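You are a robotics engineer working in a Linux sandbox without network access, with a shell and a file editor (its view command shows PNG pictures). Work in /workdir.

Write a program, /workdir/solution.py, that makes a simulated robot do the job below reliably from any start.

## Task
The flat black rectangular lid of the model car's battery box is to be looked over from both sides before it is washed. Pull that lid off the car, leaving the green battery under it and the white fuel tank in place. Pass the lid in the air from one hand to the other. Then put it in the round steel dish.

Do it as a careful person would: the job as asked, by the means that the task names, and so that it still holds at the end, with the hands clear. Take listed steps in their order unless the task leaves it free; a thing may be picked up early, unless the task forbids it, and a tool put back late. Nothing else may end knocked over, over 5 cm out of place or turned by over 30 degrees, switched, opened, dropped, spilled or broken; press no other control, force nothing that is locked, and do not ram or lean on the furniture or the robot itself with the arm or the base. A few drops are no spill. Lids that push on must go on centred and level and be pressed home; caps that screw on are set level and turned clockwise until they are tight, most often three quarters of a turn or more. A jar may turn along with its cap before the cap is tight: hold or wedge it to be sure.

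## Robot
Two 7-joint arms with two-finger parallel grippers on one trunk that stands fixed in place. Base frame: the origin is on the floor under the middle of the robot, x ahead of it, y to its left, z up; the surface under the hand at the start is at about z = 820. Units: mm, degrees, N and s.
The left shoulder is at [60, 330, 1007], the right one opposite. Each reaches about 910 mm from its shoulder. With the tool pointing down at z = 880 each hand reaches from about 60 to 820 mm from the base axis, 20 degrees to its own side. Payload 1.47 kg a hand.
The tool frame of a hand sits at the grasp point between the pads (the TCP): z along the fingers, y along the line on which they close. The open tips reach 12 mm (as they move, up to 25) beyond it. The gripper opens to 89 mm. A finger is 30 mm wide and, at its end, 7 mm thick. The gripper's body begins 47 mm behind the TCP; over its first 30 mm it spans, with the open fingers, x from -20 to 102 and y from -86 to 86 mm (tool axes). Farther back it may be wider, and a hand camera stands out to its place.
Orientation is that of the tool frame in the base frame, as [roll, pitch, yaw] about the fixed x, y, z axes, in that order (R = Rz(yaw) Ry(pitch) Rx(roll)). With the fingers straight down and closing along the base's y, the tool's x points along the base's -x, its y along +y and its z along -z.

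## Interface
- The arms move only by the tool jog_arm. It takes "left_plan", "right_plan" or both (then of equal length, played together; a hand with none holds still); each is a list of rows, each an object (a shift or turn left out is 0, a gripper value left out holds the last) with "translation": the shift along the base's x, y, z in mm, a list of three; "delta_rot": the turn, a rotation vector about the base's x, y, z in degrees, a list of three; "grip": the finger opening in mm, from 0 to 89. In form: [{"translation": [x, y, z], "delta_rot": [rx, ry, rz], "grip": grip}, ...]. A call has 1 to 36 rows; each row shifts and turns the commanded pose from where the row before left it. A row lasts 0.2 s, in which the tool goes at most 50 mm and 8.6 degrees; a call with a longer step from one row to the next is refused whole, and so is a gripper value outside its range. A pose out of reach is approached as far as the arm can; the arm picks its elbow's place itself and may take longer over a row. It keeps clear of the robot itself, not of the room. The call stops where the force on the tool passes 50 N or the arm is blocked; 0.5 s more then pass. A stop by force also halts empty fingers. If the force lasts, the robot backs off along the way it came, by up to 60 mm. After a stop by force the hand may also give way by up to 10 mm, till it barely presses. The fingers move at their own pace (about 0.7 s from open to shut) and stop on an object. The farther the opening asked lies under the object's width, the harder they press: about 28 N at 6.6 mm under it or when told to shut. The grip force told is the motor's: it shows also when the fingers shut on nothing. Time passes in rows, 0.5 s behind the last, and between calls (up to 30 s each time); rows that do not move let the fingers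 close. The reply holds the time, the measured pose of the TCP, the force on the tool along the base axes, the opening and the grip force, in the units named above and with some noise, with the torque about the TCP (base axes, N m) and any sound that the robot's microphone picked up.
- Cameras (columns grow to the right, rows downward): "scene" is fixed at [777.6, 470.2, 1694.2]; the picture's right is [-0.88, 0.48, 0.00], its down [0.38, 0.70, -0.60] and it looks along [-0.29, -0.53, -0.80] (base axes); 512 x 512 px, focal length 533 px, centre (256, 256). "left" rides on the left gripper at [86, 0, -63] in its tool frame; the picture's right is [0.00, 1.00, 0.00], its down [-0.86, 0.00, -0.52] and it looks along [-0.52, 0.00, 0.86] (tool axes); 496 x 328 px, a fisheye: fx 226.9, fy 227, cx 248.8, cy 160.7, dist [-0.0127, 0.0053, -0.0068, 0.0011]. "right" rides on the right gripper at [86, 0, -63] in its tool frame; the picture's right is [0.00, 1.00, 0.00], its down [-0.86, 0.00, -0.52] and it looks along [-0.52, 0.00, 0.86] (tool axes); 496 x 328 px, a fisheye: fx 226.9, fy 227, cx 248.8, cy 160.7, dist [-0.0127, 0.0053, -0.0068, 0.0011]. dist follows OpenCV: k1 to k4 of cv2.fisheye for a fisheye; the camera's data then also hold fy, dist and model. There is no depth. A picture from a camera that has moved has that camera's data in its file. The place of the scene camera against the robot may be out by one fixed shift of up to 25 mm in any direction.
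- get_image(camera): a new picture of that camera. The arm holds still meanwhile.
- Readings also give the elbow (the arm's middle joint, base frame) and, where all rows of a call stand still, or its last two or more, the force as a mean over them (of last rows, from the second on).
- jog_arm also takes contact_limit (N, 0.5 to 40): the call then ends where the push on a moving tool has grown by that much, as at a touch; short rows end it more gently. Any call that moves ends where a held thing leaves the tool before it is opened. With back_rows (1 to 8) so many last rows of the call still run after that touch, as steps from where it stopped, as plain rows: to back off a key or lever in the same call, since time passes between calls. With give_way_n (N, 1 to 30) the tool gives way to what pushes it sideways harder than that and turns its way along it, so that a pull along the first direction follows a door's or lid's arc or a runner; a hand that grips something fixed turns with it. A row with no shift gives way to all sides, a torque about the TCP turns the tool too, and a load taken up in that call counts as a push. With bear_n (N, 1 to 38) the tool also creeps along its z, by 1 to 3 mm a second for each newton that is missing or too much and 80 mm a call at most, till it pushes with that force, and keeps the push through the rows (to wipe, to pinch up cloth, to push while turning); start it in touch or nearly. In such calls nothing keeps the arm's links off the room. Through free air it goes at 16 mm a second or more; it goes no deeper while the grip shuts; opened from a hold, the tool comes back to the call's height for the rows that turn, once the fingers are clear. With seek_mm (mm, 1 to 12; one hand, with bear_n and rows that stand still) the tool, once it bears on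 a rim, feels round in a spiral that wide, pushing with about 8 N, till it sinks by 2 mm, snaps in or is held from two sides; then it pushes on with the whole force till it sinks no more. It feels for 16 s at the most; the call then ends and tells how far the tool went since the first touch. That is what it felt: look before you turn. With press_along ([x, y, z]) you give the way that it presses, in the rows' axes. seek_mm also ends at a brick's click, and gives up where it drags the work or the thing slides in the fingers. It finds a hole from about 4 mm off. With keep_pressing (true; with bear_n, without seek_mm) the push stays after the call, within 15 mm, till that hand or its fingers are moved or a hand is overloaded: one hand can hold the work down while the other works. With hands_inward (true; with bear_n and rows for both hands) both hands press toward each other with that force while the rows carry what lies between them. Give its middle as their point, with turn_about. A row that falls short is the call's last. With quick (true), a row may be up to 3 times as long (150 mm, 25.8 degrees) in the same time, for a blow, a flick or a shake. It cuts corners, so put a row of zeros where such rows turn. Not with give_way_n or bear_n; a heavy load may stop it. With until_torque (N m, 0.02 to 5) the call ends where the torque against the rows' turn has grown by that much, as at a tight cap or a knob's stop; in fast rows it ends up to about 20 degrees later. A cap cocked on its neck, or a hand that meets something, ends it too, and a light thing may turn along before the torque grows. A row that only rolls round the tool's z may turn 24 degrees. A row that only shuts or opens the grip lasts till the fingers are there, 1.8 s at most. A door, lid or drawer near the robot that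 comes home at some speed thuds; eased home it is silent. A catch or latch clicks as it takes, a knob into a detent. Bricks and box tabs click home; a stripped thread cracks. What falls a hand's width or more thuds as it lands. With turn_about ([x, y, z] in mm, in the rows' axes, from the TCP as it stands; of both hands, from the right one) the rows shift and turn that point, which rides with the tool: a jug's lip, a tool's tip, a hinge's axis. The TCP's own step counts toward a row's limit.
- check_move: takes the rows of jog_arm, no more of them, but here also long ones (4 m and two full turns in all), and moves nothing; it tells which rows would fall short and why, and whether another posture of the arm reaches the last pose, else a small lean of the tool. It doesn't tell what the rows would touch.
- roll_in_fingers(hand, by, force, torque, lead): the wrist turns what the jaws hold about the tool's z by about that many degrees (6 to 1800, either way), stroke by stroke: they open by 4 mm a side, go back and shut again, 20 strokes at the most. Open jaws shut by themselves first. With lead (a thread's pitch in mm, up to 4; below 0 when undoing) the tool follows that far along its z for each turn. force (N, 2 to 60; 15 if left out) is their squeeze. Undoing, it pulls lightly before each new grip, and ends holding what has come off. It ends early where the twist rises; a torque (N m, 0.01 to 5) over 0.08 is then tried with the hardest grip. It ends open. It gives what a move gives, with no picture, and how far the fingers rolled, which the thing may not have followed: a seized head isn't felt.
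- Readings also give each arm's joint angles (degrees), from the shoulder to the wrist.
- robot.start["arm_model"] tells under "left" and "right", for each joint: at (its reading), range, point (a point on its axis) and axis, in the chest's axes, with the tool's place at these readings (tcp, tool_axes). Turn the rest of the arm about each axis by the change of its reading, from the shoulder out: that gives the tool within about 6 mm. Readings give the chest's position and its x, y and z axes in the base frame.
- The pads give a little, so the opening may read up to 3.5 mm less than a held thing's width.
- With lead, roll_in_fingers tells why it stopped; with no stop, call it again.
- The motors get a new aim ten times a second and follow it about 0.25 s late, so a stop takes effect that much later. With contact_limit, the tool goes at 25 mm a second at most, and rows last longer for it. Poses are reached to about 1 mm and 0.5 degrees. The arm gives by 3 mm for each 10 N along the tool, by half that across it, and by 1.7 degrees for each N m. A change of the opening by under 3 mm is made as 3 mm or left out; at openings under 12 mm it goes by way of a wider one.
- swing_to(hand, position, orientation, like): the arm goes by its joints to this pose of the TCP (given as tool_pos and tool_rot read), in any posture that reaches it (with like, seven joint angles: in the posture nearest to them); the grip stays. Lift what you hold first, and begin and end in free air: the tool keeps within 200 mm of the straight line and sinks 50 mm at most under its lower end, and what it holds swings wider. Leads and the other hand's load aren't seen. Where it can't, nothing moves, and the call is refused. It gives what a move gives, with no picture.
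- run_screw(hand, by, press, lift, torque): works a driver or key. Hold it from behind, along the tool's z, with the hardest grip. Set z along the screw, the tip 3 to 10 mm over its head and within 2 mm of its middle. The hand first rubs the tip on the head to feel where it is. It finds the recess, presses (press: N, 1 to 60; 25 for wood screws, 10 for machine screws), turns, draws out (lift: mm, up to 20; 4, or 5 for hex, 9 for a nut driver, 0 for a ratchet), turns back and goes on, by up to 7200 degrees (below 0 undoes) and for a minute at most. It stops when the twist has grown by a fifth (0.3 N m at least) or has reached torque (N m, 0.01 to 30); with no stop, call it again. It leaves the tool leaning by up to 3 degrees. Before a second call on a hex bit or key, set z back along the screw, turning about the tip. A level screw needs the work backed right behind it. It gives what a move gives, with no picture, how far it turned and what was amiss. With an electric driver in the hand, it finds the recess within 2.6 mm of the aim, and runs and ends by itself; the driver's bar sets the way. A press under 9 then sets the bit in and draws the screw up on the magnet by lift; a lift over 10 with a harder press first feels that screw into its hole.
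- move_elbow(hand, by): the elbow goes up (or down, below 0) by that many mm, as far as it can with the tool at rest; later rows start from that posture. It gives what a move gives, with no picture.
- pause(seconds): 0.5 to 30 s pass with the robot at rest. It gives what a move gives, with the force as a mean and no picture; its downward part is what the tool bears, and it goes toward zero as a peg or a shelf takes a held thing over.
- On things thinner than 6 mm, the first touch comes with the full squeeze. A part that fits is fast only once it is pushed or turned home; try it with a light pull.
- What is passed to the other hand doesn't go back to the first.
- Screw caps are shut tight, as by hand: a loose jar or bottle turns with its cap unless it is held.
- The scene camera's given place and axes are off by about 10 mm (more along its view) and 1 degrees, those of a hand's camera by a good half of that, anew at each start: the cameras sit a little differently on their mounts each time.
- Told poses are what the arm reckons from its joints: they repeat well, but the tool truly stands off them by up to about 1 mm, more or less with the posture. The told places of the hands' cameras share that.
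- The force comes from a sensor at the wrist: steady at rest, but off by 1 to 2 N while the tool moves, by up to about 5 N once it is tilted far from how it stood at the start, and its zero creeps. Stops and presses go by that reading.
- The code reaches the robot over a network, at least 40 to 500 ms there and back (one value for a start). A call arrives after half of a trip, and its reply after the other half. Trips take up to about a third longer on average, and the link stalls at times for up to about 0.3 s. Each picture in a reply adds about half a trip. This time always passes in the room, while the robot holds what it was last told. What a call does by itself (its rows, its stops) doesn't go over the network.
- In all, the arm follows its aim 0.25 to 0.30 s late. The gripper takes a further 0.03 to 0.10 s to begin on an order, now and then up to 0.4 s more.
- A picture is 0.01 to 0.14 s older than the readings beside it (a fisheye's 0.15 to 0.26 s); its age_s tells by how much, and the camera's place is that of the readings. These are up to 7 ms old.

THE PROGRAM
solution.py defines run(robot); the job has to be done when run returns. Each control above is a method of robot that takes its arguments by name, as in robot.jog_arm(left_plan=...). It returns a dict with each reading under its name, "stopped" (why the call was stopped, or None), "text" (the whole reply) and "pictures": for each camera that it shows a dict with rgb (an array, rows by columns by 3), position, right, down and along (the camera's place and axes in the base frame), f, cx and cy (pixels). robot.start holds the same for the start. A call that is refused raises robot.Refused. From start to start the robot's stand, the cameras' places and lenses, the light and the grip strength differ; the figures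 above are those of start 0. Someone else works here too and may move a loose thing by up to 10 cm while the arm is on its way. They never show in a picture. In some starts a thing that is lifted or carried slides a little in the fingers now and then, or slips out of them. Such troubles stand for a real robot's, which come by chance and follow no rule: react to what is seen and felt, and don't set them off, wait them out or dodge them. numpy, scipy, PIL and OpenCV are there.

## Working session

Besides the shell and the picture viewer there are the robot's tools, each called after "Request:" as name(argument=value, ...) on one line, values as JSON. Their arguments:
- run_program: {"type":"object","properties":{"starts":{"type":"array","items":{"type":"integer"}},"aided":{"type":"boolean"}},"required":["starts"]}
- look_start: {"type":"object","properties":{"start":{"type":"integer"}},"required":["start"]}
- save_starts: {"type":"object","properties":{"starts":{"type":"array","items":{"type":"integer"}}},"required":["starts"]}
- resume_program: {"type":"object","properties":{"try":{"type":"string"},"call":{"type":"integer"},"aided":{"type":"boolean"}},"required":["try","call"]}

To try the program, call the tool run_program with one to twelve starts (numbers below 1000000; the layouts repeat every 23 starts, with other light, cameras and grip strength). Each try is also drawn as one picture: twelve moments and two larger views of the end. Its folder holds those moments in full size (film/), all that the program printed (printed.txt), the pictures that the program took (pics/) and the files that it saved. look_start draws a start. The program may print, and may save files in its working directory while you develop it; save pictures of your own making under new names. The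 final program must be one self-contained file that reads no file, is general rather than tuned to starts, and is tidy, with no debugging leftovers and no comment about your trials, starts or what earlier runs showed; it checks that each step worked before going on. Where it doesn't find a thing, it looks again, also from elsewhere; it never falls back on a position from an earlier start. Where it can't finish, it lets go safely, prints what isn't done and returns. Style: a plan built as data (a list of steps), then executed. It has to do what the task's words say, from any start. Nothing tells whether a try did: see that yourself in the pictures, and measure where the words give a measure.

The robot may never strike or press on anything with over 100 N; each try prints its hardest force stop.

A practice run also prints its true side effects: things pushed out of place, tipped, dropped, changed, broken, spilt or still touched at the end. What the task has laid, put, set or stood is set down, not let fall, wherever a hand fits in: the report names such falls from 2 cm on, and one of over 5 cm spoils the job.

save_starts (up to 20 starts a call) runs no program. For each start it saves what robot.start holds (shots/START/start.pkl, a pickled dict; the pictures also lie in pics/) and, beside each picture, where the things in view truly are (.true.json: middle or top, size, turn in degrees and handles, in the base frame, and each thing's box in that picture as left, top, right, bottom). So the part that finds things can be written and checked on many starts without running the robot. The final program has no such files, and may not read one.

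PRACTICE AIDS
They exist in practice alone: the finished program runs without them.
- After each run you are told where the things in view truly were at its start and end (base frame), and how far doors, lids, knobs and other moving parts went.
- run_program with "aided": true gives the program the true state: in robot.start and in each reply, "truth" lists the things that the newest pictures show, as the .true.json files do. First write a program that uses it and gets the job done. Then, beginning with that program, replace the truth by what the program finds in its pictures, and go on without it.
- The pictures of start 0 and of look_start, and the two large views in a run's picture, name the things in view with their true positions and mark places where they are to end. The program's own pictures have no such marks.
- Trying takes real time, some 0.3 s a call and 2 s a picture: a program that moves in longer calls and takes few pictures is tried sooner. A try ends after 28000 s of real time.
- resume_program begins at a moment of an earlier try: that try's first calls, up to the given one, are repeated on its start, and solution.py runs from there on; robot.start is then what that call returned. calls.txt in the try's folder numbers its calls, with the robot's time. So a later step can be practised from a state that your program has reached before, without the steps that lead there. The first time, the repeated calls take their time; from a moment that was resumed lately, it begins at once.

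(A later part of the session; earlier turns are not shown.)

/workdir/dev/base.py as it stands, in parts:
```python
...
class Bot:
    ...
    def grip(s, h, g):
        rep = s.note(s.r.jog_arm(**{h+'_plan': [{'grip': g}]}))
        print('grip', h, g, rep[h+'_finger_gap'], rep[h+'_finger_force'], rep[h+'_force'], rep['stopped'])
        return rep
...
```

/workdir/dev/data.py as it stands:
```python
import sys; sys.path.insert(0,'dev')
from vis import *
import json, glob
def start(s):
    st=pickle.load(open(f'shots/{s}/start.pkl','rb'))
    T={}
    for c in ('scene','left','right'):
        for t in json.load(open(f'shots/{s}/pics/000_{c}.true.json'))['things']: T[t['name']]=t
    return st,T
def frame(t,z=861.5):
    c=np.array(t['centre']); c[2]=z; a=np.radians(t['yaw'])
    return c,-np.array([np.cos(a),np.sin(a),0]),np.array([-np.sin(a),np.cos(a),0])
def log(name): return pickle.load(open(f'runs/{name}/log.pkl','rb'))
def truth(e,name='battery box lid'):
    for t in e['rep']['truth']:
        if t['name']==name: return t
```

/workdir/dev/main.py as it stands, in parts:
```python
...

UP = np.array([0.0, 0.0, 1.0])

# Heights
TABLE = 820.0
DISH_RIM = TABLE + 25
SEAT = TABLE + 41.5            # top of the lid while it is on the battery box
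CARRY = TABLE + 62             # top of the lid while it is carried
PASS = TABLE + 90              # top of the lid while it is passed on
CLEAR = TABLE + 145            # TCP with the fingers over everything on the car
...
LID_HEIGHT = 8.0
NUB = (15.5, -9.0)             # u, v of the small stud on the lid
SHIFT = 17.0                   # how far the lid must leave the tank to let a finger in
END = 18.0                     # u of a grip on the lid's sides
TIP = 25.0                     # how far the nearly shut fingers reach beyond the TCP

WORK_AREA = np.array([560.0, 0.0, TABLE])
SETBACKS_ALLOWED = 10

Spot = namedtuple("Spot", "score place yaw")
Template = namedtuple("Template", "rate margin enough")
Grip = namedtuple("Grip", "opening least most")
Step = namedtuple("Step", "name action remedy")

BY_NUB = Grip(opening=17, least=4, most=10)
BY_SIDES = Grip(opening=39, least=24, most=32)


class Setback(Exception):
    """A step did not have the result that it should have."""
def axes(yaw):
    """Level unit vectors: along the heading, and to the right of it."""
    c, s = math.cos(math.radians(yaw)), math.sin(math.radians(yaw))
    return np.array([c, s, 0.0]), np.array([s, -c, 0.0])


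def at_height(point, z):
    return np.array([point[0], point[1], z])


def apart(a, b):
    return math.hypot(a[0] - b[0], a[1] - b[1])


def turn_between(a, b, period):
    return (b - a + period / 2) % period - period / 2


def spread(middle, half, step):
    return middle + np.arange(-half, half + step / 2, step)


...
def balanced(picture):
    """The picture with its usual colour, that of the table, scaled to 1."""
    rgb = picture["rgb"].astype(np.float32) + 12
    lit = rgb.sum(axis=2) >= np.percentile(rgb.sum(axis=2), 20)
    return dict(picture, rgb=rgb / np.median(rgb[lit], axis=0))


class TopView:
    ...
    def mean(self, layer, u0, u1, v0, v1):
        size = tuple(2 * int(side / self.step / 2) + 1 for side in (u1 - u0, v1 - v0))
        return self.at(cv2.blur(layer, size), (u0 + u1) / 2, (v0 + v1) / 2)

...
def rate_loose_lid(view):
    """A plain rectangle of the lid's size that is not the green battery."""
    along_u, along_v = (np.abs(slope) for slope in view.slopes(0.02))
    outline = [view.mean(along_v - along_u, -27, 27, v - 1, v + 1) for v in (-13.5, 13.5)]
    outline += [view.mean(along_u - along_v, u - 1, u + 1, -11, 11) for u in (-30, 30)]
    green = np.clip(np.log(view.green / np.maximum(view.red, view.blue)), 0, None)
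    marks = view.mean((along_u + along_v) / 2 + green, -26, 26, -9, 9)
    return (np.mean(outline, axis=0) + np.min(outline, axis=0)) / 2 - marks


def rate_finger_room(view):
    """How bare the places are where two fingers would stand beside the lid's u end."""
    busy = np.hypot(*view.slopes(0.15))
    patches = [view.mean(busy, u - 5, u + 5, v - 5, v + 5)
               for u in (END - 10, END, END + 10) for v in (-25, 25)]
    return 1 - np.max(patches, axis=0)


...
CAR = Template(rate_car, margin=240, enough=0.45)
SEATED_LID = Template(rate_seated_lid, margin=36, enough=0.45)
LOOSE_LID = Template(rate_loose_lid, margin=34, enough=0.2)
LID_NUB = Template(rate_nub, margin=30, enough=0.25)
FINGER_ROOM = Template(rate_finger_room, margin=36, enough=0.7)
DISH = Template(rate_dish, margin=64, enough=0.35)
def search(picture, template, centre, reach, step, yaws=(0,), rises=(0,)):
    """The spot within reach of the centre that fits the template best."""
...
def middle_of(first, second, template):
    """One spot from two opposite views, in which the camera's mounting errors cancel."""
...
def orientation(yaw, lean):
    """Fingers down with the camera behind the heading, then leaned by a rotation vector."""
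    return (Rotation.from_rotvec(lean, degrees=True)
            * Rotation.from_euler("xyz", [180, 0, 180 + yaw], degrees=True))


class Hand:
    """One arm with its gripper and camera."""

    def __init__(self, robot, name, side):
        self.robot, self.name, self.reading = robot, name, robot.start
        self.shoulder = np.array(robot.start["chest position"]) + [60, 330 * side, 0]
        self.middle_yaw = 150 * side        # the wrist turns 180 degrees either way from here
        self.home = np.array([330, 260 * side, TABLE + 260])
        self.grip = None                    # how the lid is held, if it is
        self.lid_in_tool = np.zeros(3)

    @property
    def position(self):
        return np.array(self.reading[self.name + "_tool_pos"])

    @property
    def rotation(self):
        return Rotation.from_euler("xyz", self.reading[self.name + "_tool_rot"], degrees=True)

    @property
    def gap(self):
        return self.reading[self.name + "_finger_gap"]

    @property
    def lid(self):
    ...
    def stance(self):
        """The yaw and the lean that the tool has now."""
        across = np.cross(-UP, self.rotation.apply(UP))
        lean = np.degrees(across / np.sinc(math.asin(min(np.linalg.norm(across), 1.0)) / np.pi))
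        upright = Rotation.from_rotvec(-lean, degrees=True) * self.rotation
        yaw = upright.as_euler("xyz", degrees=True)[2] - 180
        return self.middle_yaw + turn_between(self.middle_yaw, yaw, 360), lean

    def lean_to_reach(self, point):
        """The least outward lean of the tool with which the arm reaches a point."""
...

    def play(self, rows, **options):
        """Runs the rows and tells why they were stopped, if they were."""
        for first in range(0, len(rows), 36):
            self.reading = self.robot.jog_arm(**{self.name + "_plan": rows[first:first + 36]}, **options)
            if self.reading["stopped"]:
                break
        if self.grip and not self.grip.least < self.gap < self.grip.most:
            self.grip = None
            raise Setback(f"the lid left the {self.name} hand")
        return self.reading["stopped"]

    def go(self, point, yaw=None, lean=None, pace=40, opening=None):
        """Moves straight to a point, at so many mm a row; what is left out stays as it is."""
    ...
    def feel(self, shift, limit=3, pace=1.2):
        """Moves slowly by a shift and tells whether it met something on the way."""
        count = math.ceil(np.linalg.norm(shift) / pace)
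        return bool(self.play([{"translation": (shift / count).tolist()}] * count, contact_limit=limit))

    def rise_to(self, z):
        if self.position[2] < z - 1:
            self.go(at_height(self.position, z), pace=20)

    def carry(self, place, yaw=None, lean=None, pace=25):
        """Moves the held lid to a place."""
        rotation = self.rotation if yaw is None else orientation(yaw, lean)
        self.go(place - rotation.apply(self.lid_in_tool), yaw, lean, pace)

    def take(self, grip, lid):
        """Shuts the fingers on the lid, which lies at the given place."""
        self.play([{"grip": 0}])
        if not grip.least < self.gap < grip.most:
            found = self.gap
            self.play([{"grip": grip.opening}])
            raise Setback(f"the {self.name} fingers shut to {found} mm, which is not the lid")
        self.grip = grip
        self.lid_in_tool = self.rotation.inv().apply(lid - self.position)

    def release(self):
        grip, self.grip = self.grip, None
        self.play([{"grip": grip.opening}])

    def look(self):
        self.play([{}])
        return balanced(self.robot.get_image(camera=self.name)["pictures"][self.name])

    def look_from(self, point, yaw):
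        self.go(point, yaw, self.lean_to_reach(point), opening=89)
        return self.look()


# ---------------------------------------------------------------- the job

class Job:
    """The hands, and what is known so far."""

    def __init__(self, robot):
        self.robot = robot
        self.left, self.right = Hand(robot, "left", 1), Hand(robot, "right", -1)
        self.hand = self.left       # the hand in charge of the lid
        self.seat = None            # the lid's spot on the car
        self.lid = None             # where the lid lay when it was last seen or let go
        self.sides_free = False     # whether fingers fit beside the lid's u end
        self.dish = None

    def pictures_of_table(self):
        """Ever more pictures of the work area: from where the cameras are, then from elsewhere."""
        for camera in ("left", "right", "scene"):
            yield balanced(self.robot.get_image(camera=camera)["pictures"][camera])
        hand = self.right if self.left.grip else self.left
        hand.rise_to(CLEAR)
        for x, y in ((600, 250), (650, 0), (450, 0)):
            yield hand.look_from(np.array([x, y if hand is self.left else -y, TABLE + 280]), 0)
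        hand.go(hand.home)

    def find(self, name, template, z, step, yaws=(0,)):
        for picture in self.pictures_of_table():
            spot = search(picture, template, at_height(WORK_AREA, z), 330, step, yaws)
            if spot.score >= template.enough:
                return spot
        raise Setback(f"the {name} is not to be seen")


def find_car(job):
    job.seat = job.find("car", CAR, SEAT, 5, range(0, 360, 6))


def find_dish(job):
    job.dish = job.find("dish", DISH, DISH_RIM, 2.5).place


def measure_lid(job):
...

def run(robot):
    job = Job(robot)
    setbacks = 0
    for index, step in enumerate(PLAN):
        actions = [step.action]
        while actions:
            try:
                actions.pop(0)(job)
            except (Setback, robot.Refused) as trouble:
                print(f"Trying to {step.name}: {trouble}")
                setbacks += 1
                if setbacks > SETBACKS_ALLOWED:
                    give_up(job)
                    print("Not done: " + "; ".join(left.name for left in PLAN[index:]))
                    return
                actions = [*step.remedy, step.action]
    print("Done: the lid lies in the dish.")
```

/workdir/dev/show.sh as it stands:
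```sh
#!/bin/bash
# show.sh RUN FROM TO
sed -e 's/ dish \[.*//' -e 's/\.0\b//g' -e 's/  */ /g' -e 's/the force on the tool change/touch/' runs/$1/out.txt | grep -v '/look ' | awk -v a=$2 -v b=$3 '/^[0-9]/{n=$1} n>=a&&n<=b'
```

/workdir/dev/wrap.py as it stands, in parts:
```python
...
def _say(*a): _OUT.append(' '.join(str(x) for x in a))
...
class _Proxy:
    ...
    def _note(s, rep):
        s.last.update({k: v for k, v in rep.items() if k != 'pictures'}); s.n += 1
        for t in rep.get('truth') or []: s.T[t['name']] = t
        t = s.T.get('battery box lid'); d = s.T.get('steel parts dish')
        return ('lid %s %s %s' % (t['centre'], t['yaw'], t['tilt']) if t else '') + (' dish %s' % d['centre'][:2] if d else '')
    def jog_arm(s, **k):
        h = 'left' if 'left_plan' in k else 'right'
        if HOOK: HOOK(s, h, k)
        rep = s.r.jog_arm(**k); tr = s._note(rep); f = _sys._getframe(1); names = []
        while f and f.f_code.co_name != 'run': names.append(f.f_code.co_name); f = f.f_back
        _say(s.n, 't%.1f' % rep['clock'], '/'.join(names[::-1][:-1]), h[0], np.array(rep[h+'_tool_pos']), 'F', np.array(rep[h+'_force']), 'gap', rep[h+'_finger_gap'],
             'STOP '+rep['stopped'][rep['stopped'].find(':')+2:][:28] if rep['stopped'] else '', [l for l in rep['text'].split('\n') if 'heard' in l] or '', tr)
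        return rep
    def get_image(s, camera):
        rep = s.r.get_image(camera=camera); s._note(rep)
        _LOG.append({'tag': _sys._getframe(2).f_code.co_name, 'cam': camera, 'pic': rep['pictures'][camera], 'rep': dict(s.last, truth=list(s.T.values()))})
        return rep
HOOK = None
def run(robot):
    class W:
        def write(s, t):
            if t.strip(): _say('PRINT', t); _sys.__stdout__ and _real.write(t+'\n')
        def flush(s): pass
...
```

View /workdir/runs/015_start101/film.png

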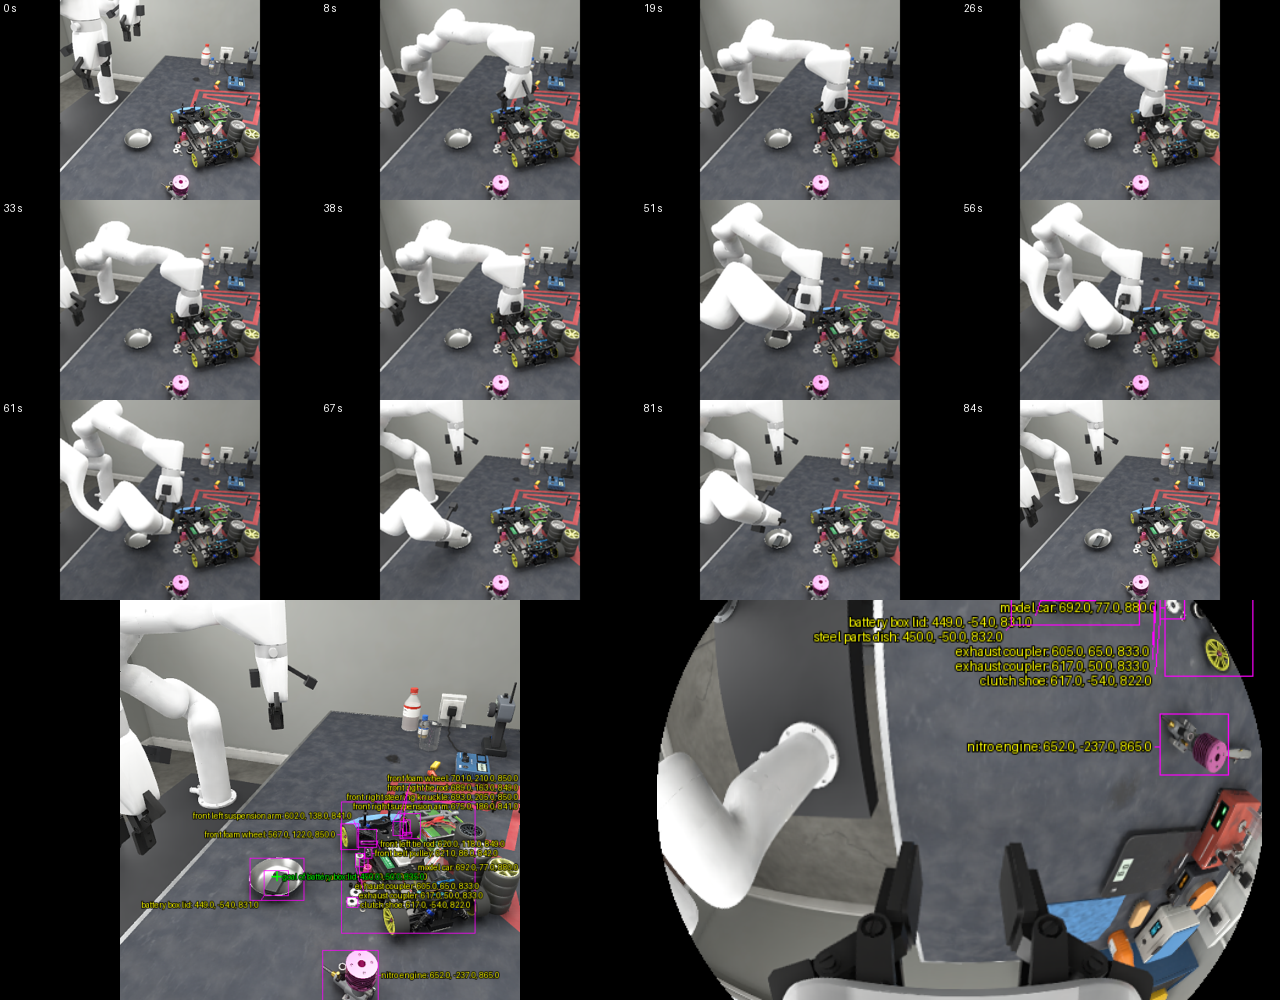

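```bash
cd /workdir && dev/show.sh 014_start32 14 75 | cut -c1-190; echo; dev/show.sh 014_start27 14 42 | cut -c1-190
```

```text
14 t25.8 pull_lid_off/take_by_nub/go l [651.2 68. 910. ] F [0.1 0.3 0. ] gap 16.8 lid [667, 60, 860] -57 0
15 t27.3 pull_lid_off/take_by_nub/go l [651.3 68. 898.4] F [-0.1 0.2 -0.2] gap 16.8 lid [667, 60, 860] -57 0
16 t30.9 pull_lid_off/take_by_nub/feel l [651.5 67.1 886.4] F [-0.1 0.6 0.5] gap 16.8 STOP touch lid [668, 60, 860] -57 0
17 t32.3 pull_lid_off/take_by_nub/take l [651.1 67.6 886.3] F [ 0.1 0.3 -0.2] gap 7.2 ['heard: pop'] lid [667, 60, 860] -57 1
18 t34.2 pull_lid_off/carry/go l [650.9 67.9 893.8] F [ 0.1 0.1 -0.4] gap 0 lid [665, 61, 861] -57 0
PRINT Trying to pull the lid off the car: the lid left the left hand
19 t35.1 find_loose_lid/rise_to/go l [650.6 67.9 894.6] F [-0.1 0.2 -0.1] gap 0 STOP the held thing left the tool lid [665, 61, 861] -57 0
PRINT Trying to pull the lid off the car: the left hand did not get where it should (stopped in row 1 (left hand): the held thing left the tool; the commanded pose is now the measured one)
20 t36.9 find_loose_lid/rise_to/go l [650.7 68.5 965.1] F [ 0. 0.5 -0.4] gap 0 lid [665, 61, 861] -57 0
21 t39 find_loose_lid/look_from/go l [666.9 60.3 964.7] F [-0.2 0.4 -0.2] gap 88.8 lid [665, 61, 861] -57 0
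 see loose_lid pic 5 0.59 [660.8 56.5 852. ] 124
24 t47.5 find_loose_lid/look_from/go l [659.8 101. 965.5] F [-0.2 0.3 -0.1] gap 88.8 lid [665, 61, 861] -57 0
 see loose_lid pic 6 0.46 [669.8 60.8 860. ] 124
27 t55.4 find_loose_lid/look_from/go l [662.3 11.6 964.6] F [ 0.3 0.4 -0.5] gap 88.8 lid [665, 61, 861] -57 0
 see loose_lid pic 7 0.48 [661.8 58.8 852. ] 124
 see finger_room pic 7 0.64 [669.8 60.8 860. ] 124
 see finger_room pic 7 0.75 [661.8 58.8 852. ] 124
 see finger_room pic 7 0.60 [669.8 60.8 860. ] 304
 see finger_room pic 7 0.60 [661.8 58.8 852. ] 304
 see nub pic 7 0.84 [668.4 61.6 860. ] 124
 see nub pic 7 0.83 [661.2 58.5 852. ] 124
 see nub pic 7 0.14 [666.8 61.4 860. ] 304
 see nub pic 7 0.01 [663.6 57.5 852. ] 304
30 t60.2 find_loose_lid/choose_grip/go l [665.8 59.8 964.6] F [0.4 0.6 0.2] gap 88.8 lid [665, 61, 861] -57 0
31 t61.8 pull_lid_off/take_by_nub/go l [649.7 67.4 905.9] F [ 0. 0.3 -0.1] gap 16.8 lid [665, 61, 861] -57 0
32 t63.4 pull_lid_off/take_by_nub/go l [649.5 68. 893. ] F [ 0. 0.4 -0.1] gap 16.8 lid [665, 61, 861] -57 0
33 t65.9 pull_lid_off/take_by_nub/feel l [649.8 67.2 887.7] F [0.4 0.4 0.3] gap 16.8 STOP touch lid [665, 61, 861] -57 0
34 t67.5 pull_lid_off/take_by_nub/take l [650.2 67.3 890.2] F [0. 0.3 3.7] gap 0 ['heard: snap'] lid [665, 60, 860] -56 0
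35 t68.9 pull_lid_off/take_by_nub/take l [649.2 67.6 887. ] F [ 0.1 0.3 -0.2] gap 16.8 lid [665, 60, 860] -56 0
PRINT Trying to pull the lid off the car: the left fingers shut to 0 mm, which is not the lid
36 t70.7 find_loose_lid/rise_to/go l [649.9 68.1 965.3] F [ 0.4 0.1 -0.1] gap 16.8 lid [665, 60, 860] -56 0
37 t72.7 find_loose_lid/look_from/go l [664.4 59.6 965.1] F [-0.1 0.6 -0.4] gap 88.8 lid [665, 60, 860] -56 0
 see loose_lid pic 8 0.55 [661.7 56.5 852. ] 124
40 t82 find_loose_lid/look_from/go l [662.7 101.1 965.3] F [-0.1 0.1 -0.2] gap 88.8 lid [665, 60, 860] -56 0
 see loose_lid pic 9 0.50 [668. 63.5 848. ] 125
43 t89.9 find_loose_lid/look_from/go l [662.9 11.4 965.1] F [ 0.7 0.7 -0.5] gap 88.8 lid [665, 60, 860] -56 0
 see loose_lid pic 10 0.49 [661.9 57.5 848. ] 125
 see finger_room pic 10 0.67 [668. 63.5 848. ] 125
 see finger_room pic 10 0.77 [661.9 57.5 848. ] 125
 see finger_room pic 10 0.59 [668. 63.5 848. ] 305
 see finger_room pic 10 0.60 [661.9 57.5 848. ] 305
46 t94.5 find_loose_lid/choose_grip/go l [665.3 61.2 965.5] F [-0.1 -0.1 -0.4] gap 88.8 lid [665, 60, 860] -56 0
47 t95.9 pick_lid_up/take_by_sides/go l [655.3 75. 896.7] F [0.3 0.3 5.9] gap 38.8 lid [665, 60, 860] -56 0
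48 t97.5 pick_lid_up/take_by_sides/go l [660.5 79.7 891.5] F [ 6. 4.4 16.8] gap 41.6 lid [665, 60, 858] -56 0
PRINT Trying to pick the lid up: the left hand did not get where it should (None)
49 t99.3 find_loose_lid/rise_to/go l [653.9 75.1 950.9] F [ 0.4 0. -0.4] gap 38.8 lid [664, 60, 860] -56 0
PRINT Trying to pick the lid up: the left hand did not get where it should (None)
50 t100.5 find_loose_lid/rise_to/go l [653.3 75. 965.1] F [-0.2 0.5 -0.2] gap 38.8 lid [664, 60, 860] -56 0
51 t102.5 find_loose_lid/look_from/go l [670.5 67.7 964.8] F [ 0.1 0.3 -0.1] gap 88.8 lid [664, 60, 860] -56 0
 see loose_lid pic 11 0.55 [660.7 56.7 852. ] 124
54 t111.8 find_loose_lid/look_from/go l [661.3 102.5 963.6] F [-0.1 0.1 -0.2] gap 88.8 lid [664, 60, 860] -56 0
 see loose_lid pic 12 0.49 [667. 63.6 848. ] 125
57 t120.1 find_loose_lid/look_from/go l [661.6 13. 964.5] F [ 0.1 0. -0.4] gap 88.8 lid [664, 60, 860] -56 0
 see loose_lid pic 13 0.49 [660.9 57.6 848. ] 125
 see finger_room pic 13 0.71 [667. 63.6 848. ] 125
 see finger_room pic 13 0.73 [660.9 57.6 848. ] 125
 see finger_room pic 13 0.59 [667. 63.6 848. ] 305
 see finger_room pic 13 0.61 [660.9 57.6 848. ] 305
60 t124.7 find_loose_lid/choose_grip/go l [663.6 60.5 963.7] F [-0.3 0.1 -0.9] gap 88.8 lid [664, 60, 860] -56 0
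61 t126.3 pick_lid_up/take_by_sides/go l [654.9 75.8 896.6] F [-0.2 -0.1 4.6] gap 39.2 lid [664, 60, 860] -56 0
62 t127.9 pick_lid_up/take_by_sides/go l [659.3 79.3 892.5] F [ 5.2 3.3 16.5] gap 41.6 lid [664, 60, 858] -56 0
PRINT Trying to pick the lid up: the left hand did not get where it should (None)
63 t129.9 find_loose_lid/rise_to/go l [652.9 74.9 949.9] F [ 0.1 -0.1 -0.7] gap 38.8 lid [664, 60, 860] -56 0
PRINT Trying to pick the lid up: the left hand did not get where it should (None)
64 t131.2 find_loose_lid/rise_to/go l [652.7 74.9 966.2] F [ 0.2 0.1 -0.1] gap 38.8 lid [664, 60, 860] -56 0
65 t133.2 find_loose_lid/look_from/go l [669.6 67.3 964.9] F [-0.2 0.4 -0.4] gap 88.8 lid [664, 60, 860] -56 0
 see loose_lid pic 14 0.58 [659.7 56.5 852. ] 124
68 t142 find_loose_lid/look_from/go l [659.5 102.3 964.8] F [ 0. 0.2 -0.5] gap 88.8 lid [664, 60, 860] -56 0
 see loose_lid pic 15 0.47 [666.9 63.3 848. ] 125
71 t150.3 find_loose_lid/look_from/go l [660. 11.9 964.9] F [ 0.4 0.5 -0.3] gap 88.8 lid [664, 60, 860] -56 0
 see loose_lid pic 16 0.49 [660.6 58.9 852. ] 125
 see finger_room pic 16 0.70 [666.9 63.3 848. ] 125
 see finger_room pic 16 0.69 [660.6 58.9 852. ] 125
 see finger_room pic 16 0.62 [666.9 63.3 848. ] 305
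 see finger_room pic 16 0.60 [660.6 58.9 852. ] 305
 see nub pic 16 0.83 [666.7 64.8 848. ] 125
 see nub pic 16 0.81 [660. 58.4 852. ] 125
 see nub pic 16 0.15 [664. 63.8 848. ] 305
 see nub pic 16 0.04 [661.2 56.7 852. ] 305
74 t154.9 find_loose_lid/choose_grip/go l [663.7 60.4 965. ] F [-0.2 -0.1 -0.4] gap 88.8 lid [664, 60, 860] -56 0
75 t156.2 pick_lid_up/take_by_nub/go l [648. 69.9 898.6] F [0.1 0.1 0. ] gap 16.4 lid [664, 60, 860] -56 0

14 t19.1 pull_lid_off/take_by_nub/go l [700.7 117.3 910.5] F [-0.1 0.1 0. ] gap 17.1 lid [717, 110, 860] -57 0
15 t20.4 pull_lid_off/take_by_nub/go l [699.7 116.6 898.3] F [ 0. 0.1 -0.1] gap 17.1 lid [717, 110, 860] -57 0
16 t23.6 pull_lid_off/take_by_nub/feel l [699.9 116.8 886.6] F [0. 0.1 0.7] gap 17.1 STOP touch lid [718, 110, 860] -57 0
17 t24.6 pull_lid_off/take_by_nub/take l [699.9 116.7 886.7] F [ 0.2 -0.1 0.3] gap 7.3 ['heard: pop'] lid [716, 109, 860] -56 0
18 t26 pull_lid_off/carry/go l [699.9 117.3 893.7] F [ 0.2 0.2 -0.3] gap 7.3 lid [716, 109, 867] -56 1
19 t27.4 pull_lid_off/carry/go l [685.6 107.7 894.4] F [ 0.2 0. -0.3] gap 6.7 lid [701, 100, 865] -58 4
20 t28.1 pull_lid_off/feel l [685.5 106.7 893.2] F [0. 0.1 0.4] gap 0 STOP the held thing left the tool lid [700, 100, 862] -57 4
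PRINT Trying to pull the lid off the car: the lid left the left hand
21 t29.4 find_loose_lid/rise_to/go l [685.1 106.2 964.8] F [-0.1 0. -0.4] gap 0 lid [700, 100, 862] -57 5
22 t31.1 find_loose_lid/look_from/go l [702.1 99.2 965.3] F [-0.3 0. 0.7] gap 88.8 lid [700, 100, 862] -57 5
 see loose_lid pic 5 0.36 [706.1 98. 852. ] 124
25 t38.2 find_loose_lid/look_from/go l [707.1 142.6 965.2] F [0.1 0.3 0.1] gap 88.8 lid [700, 100, 862] -57 5
 see loose_lid pic 6 0.40 [694.8 102.2 844. ] 124
28 t45.1 find_loose_lid/look_from/go l [706.7 54.7 965. ] F [0.2 0.5 0. ] gap 88.8 lid [700, 100, 862] -57 5
 see loose_lid pic 7 0.39 [705.7 96. 848. ] 124
 see finger_room pic 7 0.41 [694.8 102.2 844. ] 124
 see finger_room pic 7 0.46 [705.7 96. 848. ] 124
 see finger_room pic 7 0.50 [694.8 102.2 844. ] 304
 see finger_room pic 7 0.53 [705.7 96. 848. ] 304
 see nub pic 7 0.89 [695.2 104.1 844. ] 124
 see nub pic 7 0.92 [704.7 96.2 848. ] 124
 see nub pic 7 0.13 [694.2 99.3 844. ] 304
 see nub pic 7 0.10 [705.1 93.1 848. ] 304
31 t48.1 find_loose_lid/choose_grip/go l [699.9 99.5 965.1] F [-0.2 0.1 -0.1] gap 88.8 lid [700, 100, 862] -57 5
32 t49.2 pull_lid_off/take_by_nub/go l [684.7 107. 894.6] F [-0.2 0.2 -0.2] gap 16.8 lid [700, 100, 862] -57 5
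33 t50.2 pull_lid_off/take_by_nub/go l [684.9 106.1 888.2] F [0.4 0.5 6.5] gap 16.8 lid [701, 99, 862] -57 5
34 t51.7 pull_lid_off/take_by_nub/feel l [684.7 106.2 888.7] F [-0.6 -0.2 3.2] gap 16.5 STOP touch lid [701, 100, 862] -57 6
35 t52.7 pull_lid_off/take_by_nub/take l [684.1 106.7 888.7] F [0.3 0.4 2.9] gap 7.3 lid [699, 100, 862] -58 3
36 t54.2 pull_lid_off/carry/go l [684. 106. 894.3] F [0.1 0.1 0.1] gap 6.7 lid [699, 99, 868] -58 3
37 t55 pull_lid_off/carry/go l [685.4 108. 894.4] F [0.3 0.3 0.1] gap 6.7 lid [701, 101, 868] -59 3
38 t57.3 pull_lid_off/feel l [686.1 108.5 888.8] F [0.1 0.4 1. ] gap 6.7 STOP touch lid [701, 101, 862] -59 3
39 t58.3 pull_lid_off/release l [686. 108.5 888.8] F [0. 0.2 0.1] gap 16.8 lid [702, 102, 862] -58 5
40 t59.1 pull_lid_off/rise_to/go l [685.4 108.4 905.2] F [ 0.1 0.2 -0.2] gap 16.8 lid [702, 102, 862] -58 5
41 t59.9 pick_lid_up/take_by_sides/go l [692.3 114.7 908.7] F [ 0.1 -0.6 0.3] gap 38.9 lid [702, 102, 862] -58 5
42 t61.1 pick_lid_up/take_by_sides/go l [693.3 115.9 895.6] F [0.1 0.2 0.4] gap 38.9 lid [702, 102, 862] -58 5
```

```bash
cd /workdir && cat > dev/ds.py <<'E'
import sys,glob,os; sys.path.insert(0,'dev')
from data import *
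def entries(pats, tags=None):
    for p in pats:
        for d in sorted(glob.glob(f'runs/{p}_*')):
            if not os.path.exists(d+'/log.pkl'): continue
            for i,e in enumerate(pickle.load(open(d+'/log.pkl','rb'))):
                if tags is None or e['tag'] in tags: yield d[5:],i,e
E
python3 - <<'E'
import sys; sys.path.insert(0,'dev')
from ds import *
import collections
for p in ('012','014'):
    c=collections.Counter((n,e['tag']) for n,i,e in entries([p]))
    tags=collections.Counter(t for (n,t) in c.elements()); print(p,tags)
for n,i,e in entries(['012']):
    t=truth(e)
    if n=='012_start16' or n=='012_start23': print(n,i,e['tag'],e['cam'],t and (t['centre'],t['yaw'],t['tilt']), np.round(e['pic']['position']))
print(t)
E
```

```text
012 Counter({'high': 8, 'low123': 8, 'low303': 8, 'rested': 8, 'regripped': 8, 'find': 8, 'near1': 8, 'near2': 8, 'dish': 8, 'end': 8})
014 Counter({'look_from': 64, 'find': 24, 'bring_over_dish': 15, 'check_lid_in_dish': 12})
012_start16 0 high left ([717.0, 110.0, 860.0], -57.0, 0) [ 776.   32. 1058.]
012_start16 1 low123 left ([717.0, 110.0, 860.0], -57.0, 0) [755.  34. 990.]
012_start16 2 low303 left ([717.0, 110.0, 860.0], -57.0, 0) [662. 178. 985.]
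012_start16 3 rested left ([703.0, 100.0, 862.0], -57.0, 5) [647. 189. 970.]
012_start16 4 regripped left ([704.0, 101.0, 862.0], -57.0, 4) [647. 188. 946.]
012_start16 5 find left ([626.0, 50.0, 827.0], -64.0, 0) [ 616.  152. 1044.]
012_start16 6 near1 left ([626.0, 50.0, 827.0], -64.0, 0) [647. 134. 989.]
012_start16 7 near2 left ([626.0, 50.0, 827.0], -64.0, 0) [603. -34. 989.]
012_start16 8 dish right ([626.0, 50.0, 827.0], -64.0, 0) [ 500.  -14. 1037.]
012_start16 9 end scene ([626.0, 50.0, 827.0], -64.0, 0) [ 989. -365. 1530.]
012_start23 0 high left ([667.0, 61.0, 860.0], -57.0, 0) [ 708.    0. 1047.]
012_start23 1 low123 left ([667.0, 61.0, 860.0], -57.0, 0) [706. -16. 987.]
012_start23 2 low303 left ([667.0, 61.0, 860.0], -57.0, 0) [612. 129. 987.]
012_start23 3 rested left ([654.0, 51.0, 862.0], -56.0, 5) [597. 139. 972.]
012_start23 4 regripped left ([654.0, 51.0, 862.0], -57.0, 4) [597. 139. 947.]
012_start23 5 find left ([415.0, 32.0, 827.0], -51.0, 0) [ 416.  128. 1045.]
012_start23 6 near1 left ([415.0, 32.0, 827.0], -51.0, 0) [416. 118. 964.]
012_start23 7 near2 left ([415.0, 32.0, 827.0], -51.0, 0) [414. -54. 964.]
012_start23 8 dish right ([415.0, 32.0, 827.0], -51.0, 0) [ 451.  -64. 1036.]
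012_start23 9 end scene ([415.0, 32.0, 827.0], -51.0, 0) [ 564. -461. 1633.]
{'name': 'battery box lid', 'centre': [426.0, -20.0, 845.0], 'size': [62.0, 28.0, 13.0], 'yaw': -50.0, 'tilt': 28, 'foot_top_z': [824.0, 865.0]}
```

```bash
cd /workdir && python3 - <<'E'
s=open('dev/main.py').read()
def rep(a,b,n=1):
    global s
    assert s.count(a)==n,(a,s.count(a))
    s=s.replace(a,b)
rep('''UP = np.array([0.0, 0.0, 1.0])
''','''UP = np.array([0.0, 0.0, 1.0])
UPRIGHT = np.zeros(3)
''')
rep('''NUB = (15.5, -9.0)             # u, v of the small stud on the lid
SHIFT = 17.0                   # how far the lid must leave the tank to let a finger in
END = 18.0                     # u of a grip on the lid's sides
TIP = 25.0                     # how far the nearly shut fingers reach beyond the TCP

WORK_AREA = np.array([560.0, 0.0, TABLE])
''','''SHIFT = 17.0                   # how far the lid is moved from the tank to let a finger in
TIP = 25.0                     # how far the nearly shut fingers reach beyond the TCP

# Yaw and lean of the left and the right tool while the lid is passed
GIVING = (270, np.array([-20.0, 0.0, 0.0]))
TAKING = (-90, np.array([45.0, 0.0, 0.0]))

WORK_AREA = np.array([560.0, 0.0, TABLE])
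''')
rep('''Grip = namedtuple("Grip", "opening least most")''','''Grip = namedtuple("Grip", "u v opening least most")''')
rep('''BY_NUB = Grip(opening=17, least=4, most=10)
BY_SIDES = Grip(opening=39, least=24, most=32)
''','''BY_NUB = Grip(u=15.5, v=-9.0, opening=17, least=4, most=10)      # the small stud on the lid's top
BY_SIDES = Grip(u=18.0, v=0.0, opening=39, least=24, most=32)
''')
rep('''for u in (END - 10, END, END + 10) for v in (-25, 25)]''','''for u in spread(BY_SIDES.u, 10, 10) for v in (-25, 25)]''')
rep('''    outline = [view.mean(along_v - along_u, -27, 27, v - 1, v + 1) for v in (-13.5, 13.5)]
    outline += [view.mean(along_u - along_v, u - 1, u + 1, -11, 11) for u in (-30, 30)]''','''    outline = [view.mean(along_v - along_u, -27, 27, v - 1, v + 1) for v in (-13, 13)]
    outline += [view.mean(along_u - along_v, u - 1, u + 1, -11, 11) for u in (-29.3, 29.3)]''')
rep('LOOSE_LID = Template(rate_loose_lid, margin=34, enough=0.2)','LOOSE_LID = Template(rate_loose_lid, margin=34, enough=0.15)')
rep('LID_NUB = Template(rate_nub, margin=30, enough=0.25)','LID_NUB = Template(rate_nub, margin=30, enough=0.45)')

# Hand
rep('''    def __init__(self, robot, name, side):
        self.robot, self.name, self.reading = robot, name, robot.start
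''','''    def __init__(self, robot, reading, name, side):
        self.robot, self.reading, self.name = robot, reading, name
''')
rep('''        self.lid_in_tool = np.zeros(3)

''','''        self.lid = None                     # the middle of its top, as last felt by this hand
        self.lid_in_tool = None

''')
rep('''    @property
    def lid(self):
        """Where the middle of the held lid's top is."""
        return self.position + self.rotation.apply(self.lid_in_tool)

''','')
rep('''    def play(self, rows, **options):
        """Runs the rows and tells why they were stopped, if they were."""
        for first in range(0, len(rows), 36):
            self.reading = self.robot.jog_arm(**{self.name + "_plan": rows[first:first + 36]}, **options)
            if self.reading["stopped"]:
                break
        if self.grip and not self.grip.least < self.gap < self.grip.most:
            self.grip = None
            raise Setback(f"the lid left the {self.name} hand")
        return self.reading["stopped"]
''','''    def check_hold(self):
        if self.grip:
            self.lid = self.position + self.rotation.apply(self.lid_in_tool)
            if not self.grip.least < self.gap < self.grip.most:
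                self.release()
                raise Setback(f"the lid left the {self.name} hand")

    def play(self, rows, **options):
        """Runs the rows and tells why they were stopped, if they were."""
        self.check_hold()
        for first in range(0, len(rows), 36):
            self.reading.update(self.robot.jog_arm(**{self.name + "_plan": rows[first:first + 36]}, **options))
            stopped = self.reading["stopped"]
            if stopped:
                break
        self.check_hold()
        return stopped
''')
rep('''    def carry(self, place, yaw=None, lean=None, pace=25):''','''    def carry(self, place, yaw=None, lean=None, pace=30):''')
rep('''        """Shuts the fingers on the lid, which lies at the given place."""
        self.play([{"grip": 0}])
''','''        """Shuts the fingers on the lid, which is at the given place."""
        self.lid = lid
        self.play([{"grip": 0}])
''')
rep('''    def look(self):''','''    def lay_down(self):
        """Lowers the held lid on to whatever is under it and lets go."""
        self.feel((TABLE - self.lid[2]) * UP, pace=2)
        self.release()

    def look(self):''')

i=s.index('# ---------------------------------------------------------------- the job')
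s=s[:i]+'''# ---------------------------------------------------------------- the job

class Job:
    """The hands, and what is known so far."""

    def __init__(self, robot):
        reading = dict(robot.start)
        self.robot = robot
        self.left, self.right = Hand(robot, reading, "left", 1), Hand(robot, reading, "right", -1)
        self.hand = self.left       # the hand in charge of the lid
        self.dish = None            # the middle of the dish's rim
        self.seat = None            # the lid's spot on the car
        self.lid = None             # the spot where the lid lies
        self.grip = None            # how to pick it up there; None while the tank is in the way
        self.misses = 0             # searches since it was last picked up

    def pictures_of_table(self):
        """Ever more pictures of the work area: from where the cameras are, then from elsewhere."""
        for camera in ("left", "right", "scene"):
            yield balanced(self.robot.get_image(camera=camera)["pictures"][camera])
        hand = self.right if self.left.grip else self.left
        hand.rise_to(CLEAR)
        for x, y in ((600, 250), (650, 0), (450, 0)):
            yield hand.look_from(np.array([x, y if hand is self.left else -y, TABLE + 280]), 0)
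        hand.go(hand.home)

    def find(self, name, template, z, step, yaws=(0,)):
        for picture in self.pictures_of_table():
            spot = search(picture, template, at_height(WORK_AREA, z), 330, step, yaws)
            if spot.score >= template.enough:
                return spot
        raise Setback(f"the {name} is not to be seen")

    @property
    def meeting_place(self):
        """Where the lid is passed: over the table beside the car."""
        return at_height(self.seat.place - 135 * axes(self.seat.yaw)[1], PASS)


def find_dish(job):
    job.dish = job.find("dish", DISH, DISH_RIM, 2.5).place


def find_car(job):
    job.seat = job.find("car", CAR, SEAT, 5, range(0, 360, 6))


def park_left(job):
    job.left.park()


def park_right(job):
    job.right.park()


def measure_lid(job):
    """Looks at the seated lid from above, then closely from both ends."""
    hand, rough = job.left, job.seat

    def locate(picture, guess, reach, swing):
        spot = search(picture, SEATED_LID, guess.place, reach, 1, spread(guess.yaw, swing, 3))
        return search(picture, SEATED_LID, spot.place, 3, 1 / 3, spread(spot.yaw, 3, 0.5))

    hand.rise_to(CLEAR)
    rough = locate(hand.look_from(at_height(rough.place, CLEAR + 20), rough.yaw), rough, 130, 24)
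    if rough.score < SEATED_LID.enough:
        raise Setback("the lid is not where the car was seen")
    over = rough.place + BY_NUB.v * axes(rough.yaw)[1] + 62 * UP
    hand.go(at_height(over, CLEAR), lean=hand.lean_to_reach(at_height(over, CLEAR)))
    spots = [locate(hand.look_from(over, rough.yaw + turn), rough, 30, 6) for turn in (0, 180)]
    lid = middle_of(*spots, SEATED_LID)
    if lid is None:
        raise Setback("the two views of the lid do not agree")
    job.seat = job.lid = lid


def take_from_above(hand, lid, grip):
    """Feels down for the lid's top round the nub, or for its support at the sides, and grips."""
    u, v = axes(lid.yaw)
    hand.lid = lid.place
    hand.go(lid.place + grip.u * u + grip.v * v + (TIP + 20) * UP, lid.yaw + 180, UPRIGHT, 20, grip.opening)
    if grip is BY_SIDES:
        hand.feel(-31 * UP)
        hand.take(grip, lid.place)
        hand.lid_in_tool[1] = 0
    elif hand.feel(-36 * UP):
        hand.take(grip, at_height(lid.place, hand.position[2] - TIP))
    else:
        raise Setback("the fingers did not meet the lid's top")


def pull_lid_off(job):
    """Pulls the lid up by its nub and rests it on the car, a finger's room from the tank."""
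    if job.grip:
        return
    hand, seat = job.left, job.seat
    take_from_above(hand, job.lid, BY_NUB)
    hand.carry(hand.lid + 7 * UP, pace=2)
    hand.carry(at_height(seat.place - SHIFT * axes(seat.yaw)[1], hand.lid[2]), seat.yaw + 180, UPRIGHT, pace=5)
    if not hand.feel(-12 * UP, limit=2, pace=1):
        hand.lay_down()
        raise Setback("the lid found nothing to rest on")
    job.lid, job.grip = seat._replace(place=hand.lid - UP), BY_SIDES
    hand.release()
    hand.rise_to(job.lid.place[2] + TIP + 20)


def pick_lid_up(job):
    hand = job.hand
    if hand.grip:
        return
    take_from_above(hand, job.lid, job.grip)
    if hand.feel(max(CARRY - hand.lid[2], 15) * UP, limit=10, pace=5):
        hand.release()
        raise Setback("what the fingers hold does not come up")
    job.misses = 0


def find_loose_lid(job):
    """Looks for the lid round where the hand last had it, measures it, and chooses a grip."""
    hand = job.hand
    if hand.grip:
        return
    hand.rise_to(CLEAR)
    heading = hand.middle_yaw + (120 if hand.stance()[0] > hand.middle_yaw else -120)
    for dx, dy in ((0, 0), (-90, 0), (0, -90), (0, 90), (90, 0)):
        centre = at_height(hand.lid + [dx, dy, 0], TABLE + LID_HEIGHT)
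        picture = hand.look_from(at_height(centre, CLEAR), heading)
        rough = search(picture, LOOSE_LID, centre, 90, 1, range(0, 180, 4), (0, 12, 24, 36))
        if rough.score < LOOSE_LID.enough:
            continue
        views = []
        for yaw in (heading + 180, heading):
            picture = hand.look_from(at_height(rough.place + 45 * axes(yaw)[0], CLEAR), yaw)
            views.append((picture, search(picture, LOOSE_LID, rough.place, 30, 0.7,
                                          spread(rough.yaw, 8, 1), spread(0, 12, 4))))
        lid = middle_of(views[0][1], views[1][1], LOOSE_LID)
        if lid:
            choose_grip(job, lid, views)
            over = at_height(lid.place, CLEAR)
            hand.go(over, job.lid.yaw + 180, hand.lean_to_reach(over), opening=BY_SIDES.opening)
            return
    raise Setback("the lid is not to be seen")


def choose_grip(job, lid, views):
    """Takes an end with room beside it, or else the nub; after a miss, the next best way."""
    def fit(template, turn, reach):
        spots = [search(picture, template, spot.place, reach, 0.7, [lid.yaw + turn]) for picture, spot in views]
        return Spot(np.mean([spot.score for spot in spots]),
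                    np.mean([spot.place for spot in spots], axis=0), lid.yaw + turn)

    u, v = ((lid.place - job.seat.place) @ axis for axis in axes(job.seat.yaw))
    turn = turn_between(job.seat.yaw, lid.yaw, 180)
    if abs(u) < 12 and -26 < v < 10 and abs(turn) < 15:
        top = SEAT + 1
        on_car = fit(LID_NUB, job.seat.yaw + turn - lid.yaw, 2)
        ways = [(on_car, BY_SIDES), (on_car, None)] if v < -12 else [(on_car, None)]
    else:
        top = lid.place[2] if lid.place[2] > TABLE + 20 else TABLE + LID_HEIGHT
        ways = [(fit(FINGER_ROOM, turn, 0), BY_SIDES) for turn in (0, 180)]
        ways += [(nub._replace(score=FINGER_ROOM.enough), BY_NUB)
                 for nub in (fit(LID_NUB, turn, 2) for turn in (0, 180)) if nub.score >= LID_NUB.enough]
        ways.sort(key=lambda way: -way[0].score)
    spot, job.grip = ways[job.misses % len(ways)]
    job.lid = spot._replace(place=at_height(spot.place, top))
    job.misses += 1


def offer_lid(job):
    job.left.carry(at_height(job.meeting_place, job.left.lid[2]))
    job.left.carry(job.meeting_place, *GIVING)


def pass_lid(job):
    """The right fingers close round the free end of the lid; then the left ones open."""
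    left, right = job.left, job.right
    ahead = orientation(*TAKING).apply(UP)
    goal = left.lid + orientation(*GIVING).apply([-13, 0, 6]) - TIP * ahead
    right.go(goal - 130 * ahead, *TAKING, opening=50)
    try:
        left.check_hold()
        right.go(goal - 45 * ahead)
        if right.feel(goal - right.position, limit=4, pace=5):
            raise Setback("the right hand met something before it was round the lid")
        right.take(BY_SIDES, left.lid)
        left.release()
        right.check_hold()
    except Setback:
        right.go(goal - 130 * ahead, opening=50)
        raise
    job.hand = right


def give_up_offer(job):
    if job.left.grip:
        job.left.lay_down()


def withdraw_left(job):
    left = job.left
    left.go(left.position - left.rotation.apply(35 * UP), pace=12)
    left.park()


def look_at_dish(job):
    picture = job.right.look()
    return picture, search(picture, DISH, job.dish, 130, 1.5, rises=spread(0, 12, 4))


def bring_over_dish(job):
    """Follows the dish with the hand's camera until the lid hangs over its middle."""
    hand = job.right
    for _ in range(4):
        hand.carry(at_height(job.dish, CARRY))
        _, dish = look_at_dish(job)
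        if dish.score < DISH.enough:
            find_dish(job)
            continue
        job.dish = at_height(dish.place, DISH_RIM)
        if apart(job.dish, hand.lid) < 12:
            return
    raise Setback("the dish does not show under the lid")


def set_lid_down(job):
    """Lowers the lid a little beyond the middle, since it settles back toward a leaning hand."""
    hand = job.right
    hand.carry(at_height(job.dish + hand.rotation.apply(7 * UP), DISH_RIM + 22), pace=10)
    if not hand.feel(-42 * UP) or hand.lid[2] > DISH_RIM + 6:
        hand.carry(at_height(hand.lid, CARRY), pace=10)
        raise Setback("the lid did not meet the floor of the dish")
    hand.release()
    hand.rise_to(hand.position[2] + 70)


def check_lid_in_dish(job):
    picture, dish = look_at_dish(job)
    lid = search(picture, LOOSE_LID, at_height(dish.place, TABLE + 12), 25, 1, range(0, 180, 4), spread(0, 12, 6))
    if dish.score < DISH.enough or lid.score < LOOSE_LID.enough:
        raise Setback("the lid does not show in the dish")


def give_up(job):
    for hand in (job.left, job.right):
        try:
            if hand.grip:
                hand.lay_down()
            hand.rise_to(CLEAR + 20)
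        except (Setback, job.robot.Refused) as trouble:
            print(f"While clearing the {hand.name} hand: {trouble}")


# After a setback a step's remedy is carried out, and the step is tried again.
RETRIEVE = [find_loose_lid, pull_lid_off, pick_lid_up]
PLAN = [
    Step("find the dish", find_dish, []),
    Step("find the car", find_car, []),
    Step("move the right hand aside", park_right, []),
    Step("measure the lid", measure_lid, [park_left, find_car]),
    Step("pull the lid off the car", pull_lid_off, [find_loose_lid]),
    Step("pick the lid up", pick_lid_up, [find_loose_lid, pull_lid_off]),
    Step("offer the lid to the right hand", offer_lid, RETRIEVE),
    Step("pass the lid to the right hand", pass_lid, [park_right, give_up_offer, *RETRIEVE, offer_lid]),
    Step("clear the left hand", withdraw_left, []),
    Step("bring the lid over the dish", bring_over_dish, RETRIEVE),
    Step("set the lid down in the dish", set_lid_down, [*RETRIEVE, bring_over_dish]),
    Step("check that the lid is in the dish", check_lid_in_dish, [*RETRIEVE, bring_over_dish, set_lid_down]),
    Step("clear the right hand", park_right, []),
]


'''+s[s.index('def run(robot):'):]
rep('''    def carry(self, place,''','''    def park(self):
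        self.rise_to(CLEAR + 20)
        self.go(self.home, self.middle_yaw + 60, UPRIGHT)

    def carry(self, place,''')
open('dev/main.py','w').write(s)

w=open('dev/wrap.py').read()
w=w.replace("        if HOOK: HOOK(s, h, k)\n        rep = s.r.jog_arm(**k); tr = s._note(rep); f = _sys._getframe(1); names = []\n        while f and f.f_code.co_name != 'run': names.append(f.f_code.co_name); f = f.f_back\n",
"        f = _sys._getframe(1); names = []\n        while f and f.f_code.co_name != 'run': names.append(f.f_code.co_name); f = f.f_back\n        rep = (HOOK and HOOK(s, h, k, '/'.join(names[::-1][:-1]))) or s.r.jog_arm(**k); tr = s._note(rep)\n")
w=w.replace("HOOK = None\n","HOOK = None\n_choose = choose_grip\ndef choose_grip(job, lid, views):\n    _choose(job, lid, views); _say('  CHOICE', {None: 'pull', BY_NUB: 'nub', BY_SIDES: 'sides'}[job.grip], job.lid, 'est z', lid.place[2])\n")
open('dev/wrap.py','w').write(w)
E
cat > dev/drop.py <<'E'

# ======== forced drops ========
import zlib as _z
def _mk(modes):
    st = {}
    def hook(s, h, k, path):
        if not st:
            rng = np.random.default_rng(_z.crc32(repr(s.start['left_tool_pos']).encode()))
            st.update(mode=modes[rng.integers(len(modes))], frac=rng.random(), done=False); _say('MODE', st)
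        if st['done'] or path != st['mode'][0]: return None
        st['n'] = st.get('n', 0) + 1
        if st['n'] < st['mode'][1]: return None
        st['done'] = True
        rows = k[h+'_plan']; lo, hi = st['mode'][2]; fr = lo + (hi-lo)*st['frac']
        T = np.sum([r.get('translation', [0,0,0]) for r in rows], axis=0)*fr; R = np.sum([r.get('delta_rot', [0,0,0]) for r in rows], axis=0)*fr
        n = len(rows)
        s.r.jog_arm(**{h+'_plan': [{'translation': (T/n).tolist(), 'delta_rot': (R/n).tolist()}]*n})
        g = s.last[h+'_finger_gap']
        s.r.jog_arm(**{h+'_plan': [{'grip': g+8}]}); _say('FORCED DROP', st['mode'], '%.2f' % fr)
        return s.r.jog_arm(**{h+'_plan': [{'grip': 0}]})
    return hook
E
cat dev/main.py dev/wrap.py dev/drop.py > solution.py; echo "HOOK = _mk([('offer_lid/carry/go', 1, (0.05, 0.65))])" >> solution.py; python3 -c "import solution"
```

```text
(no output)
```

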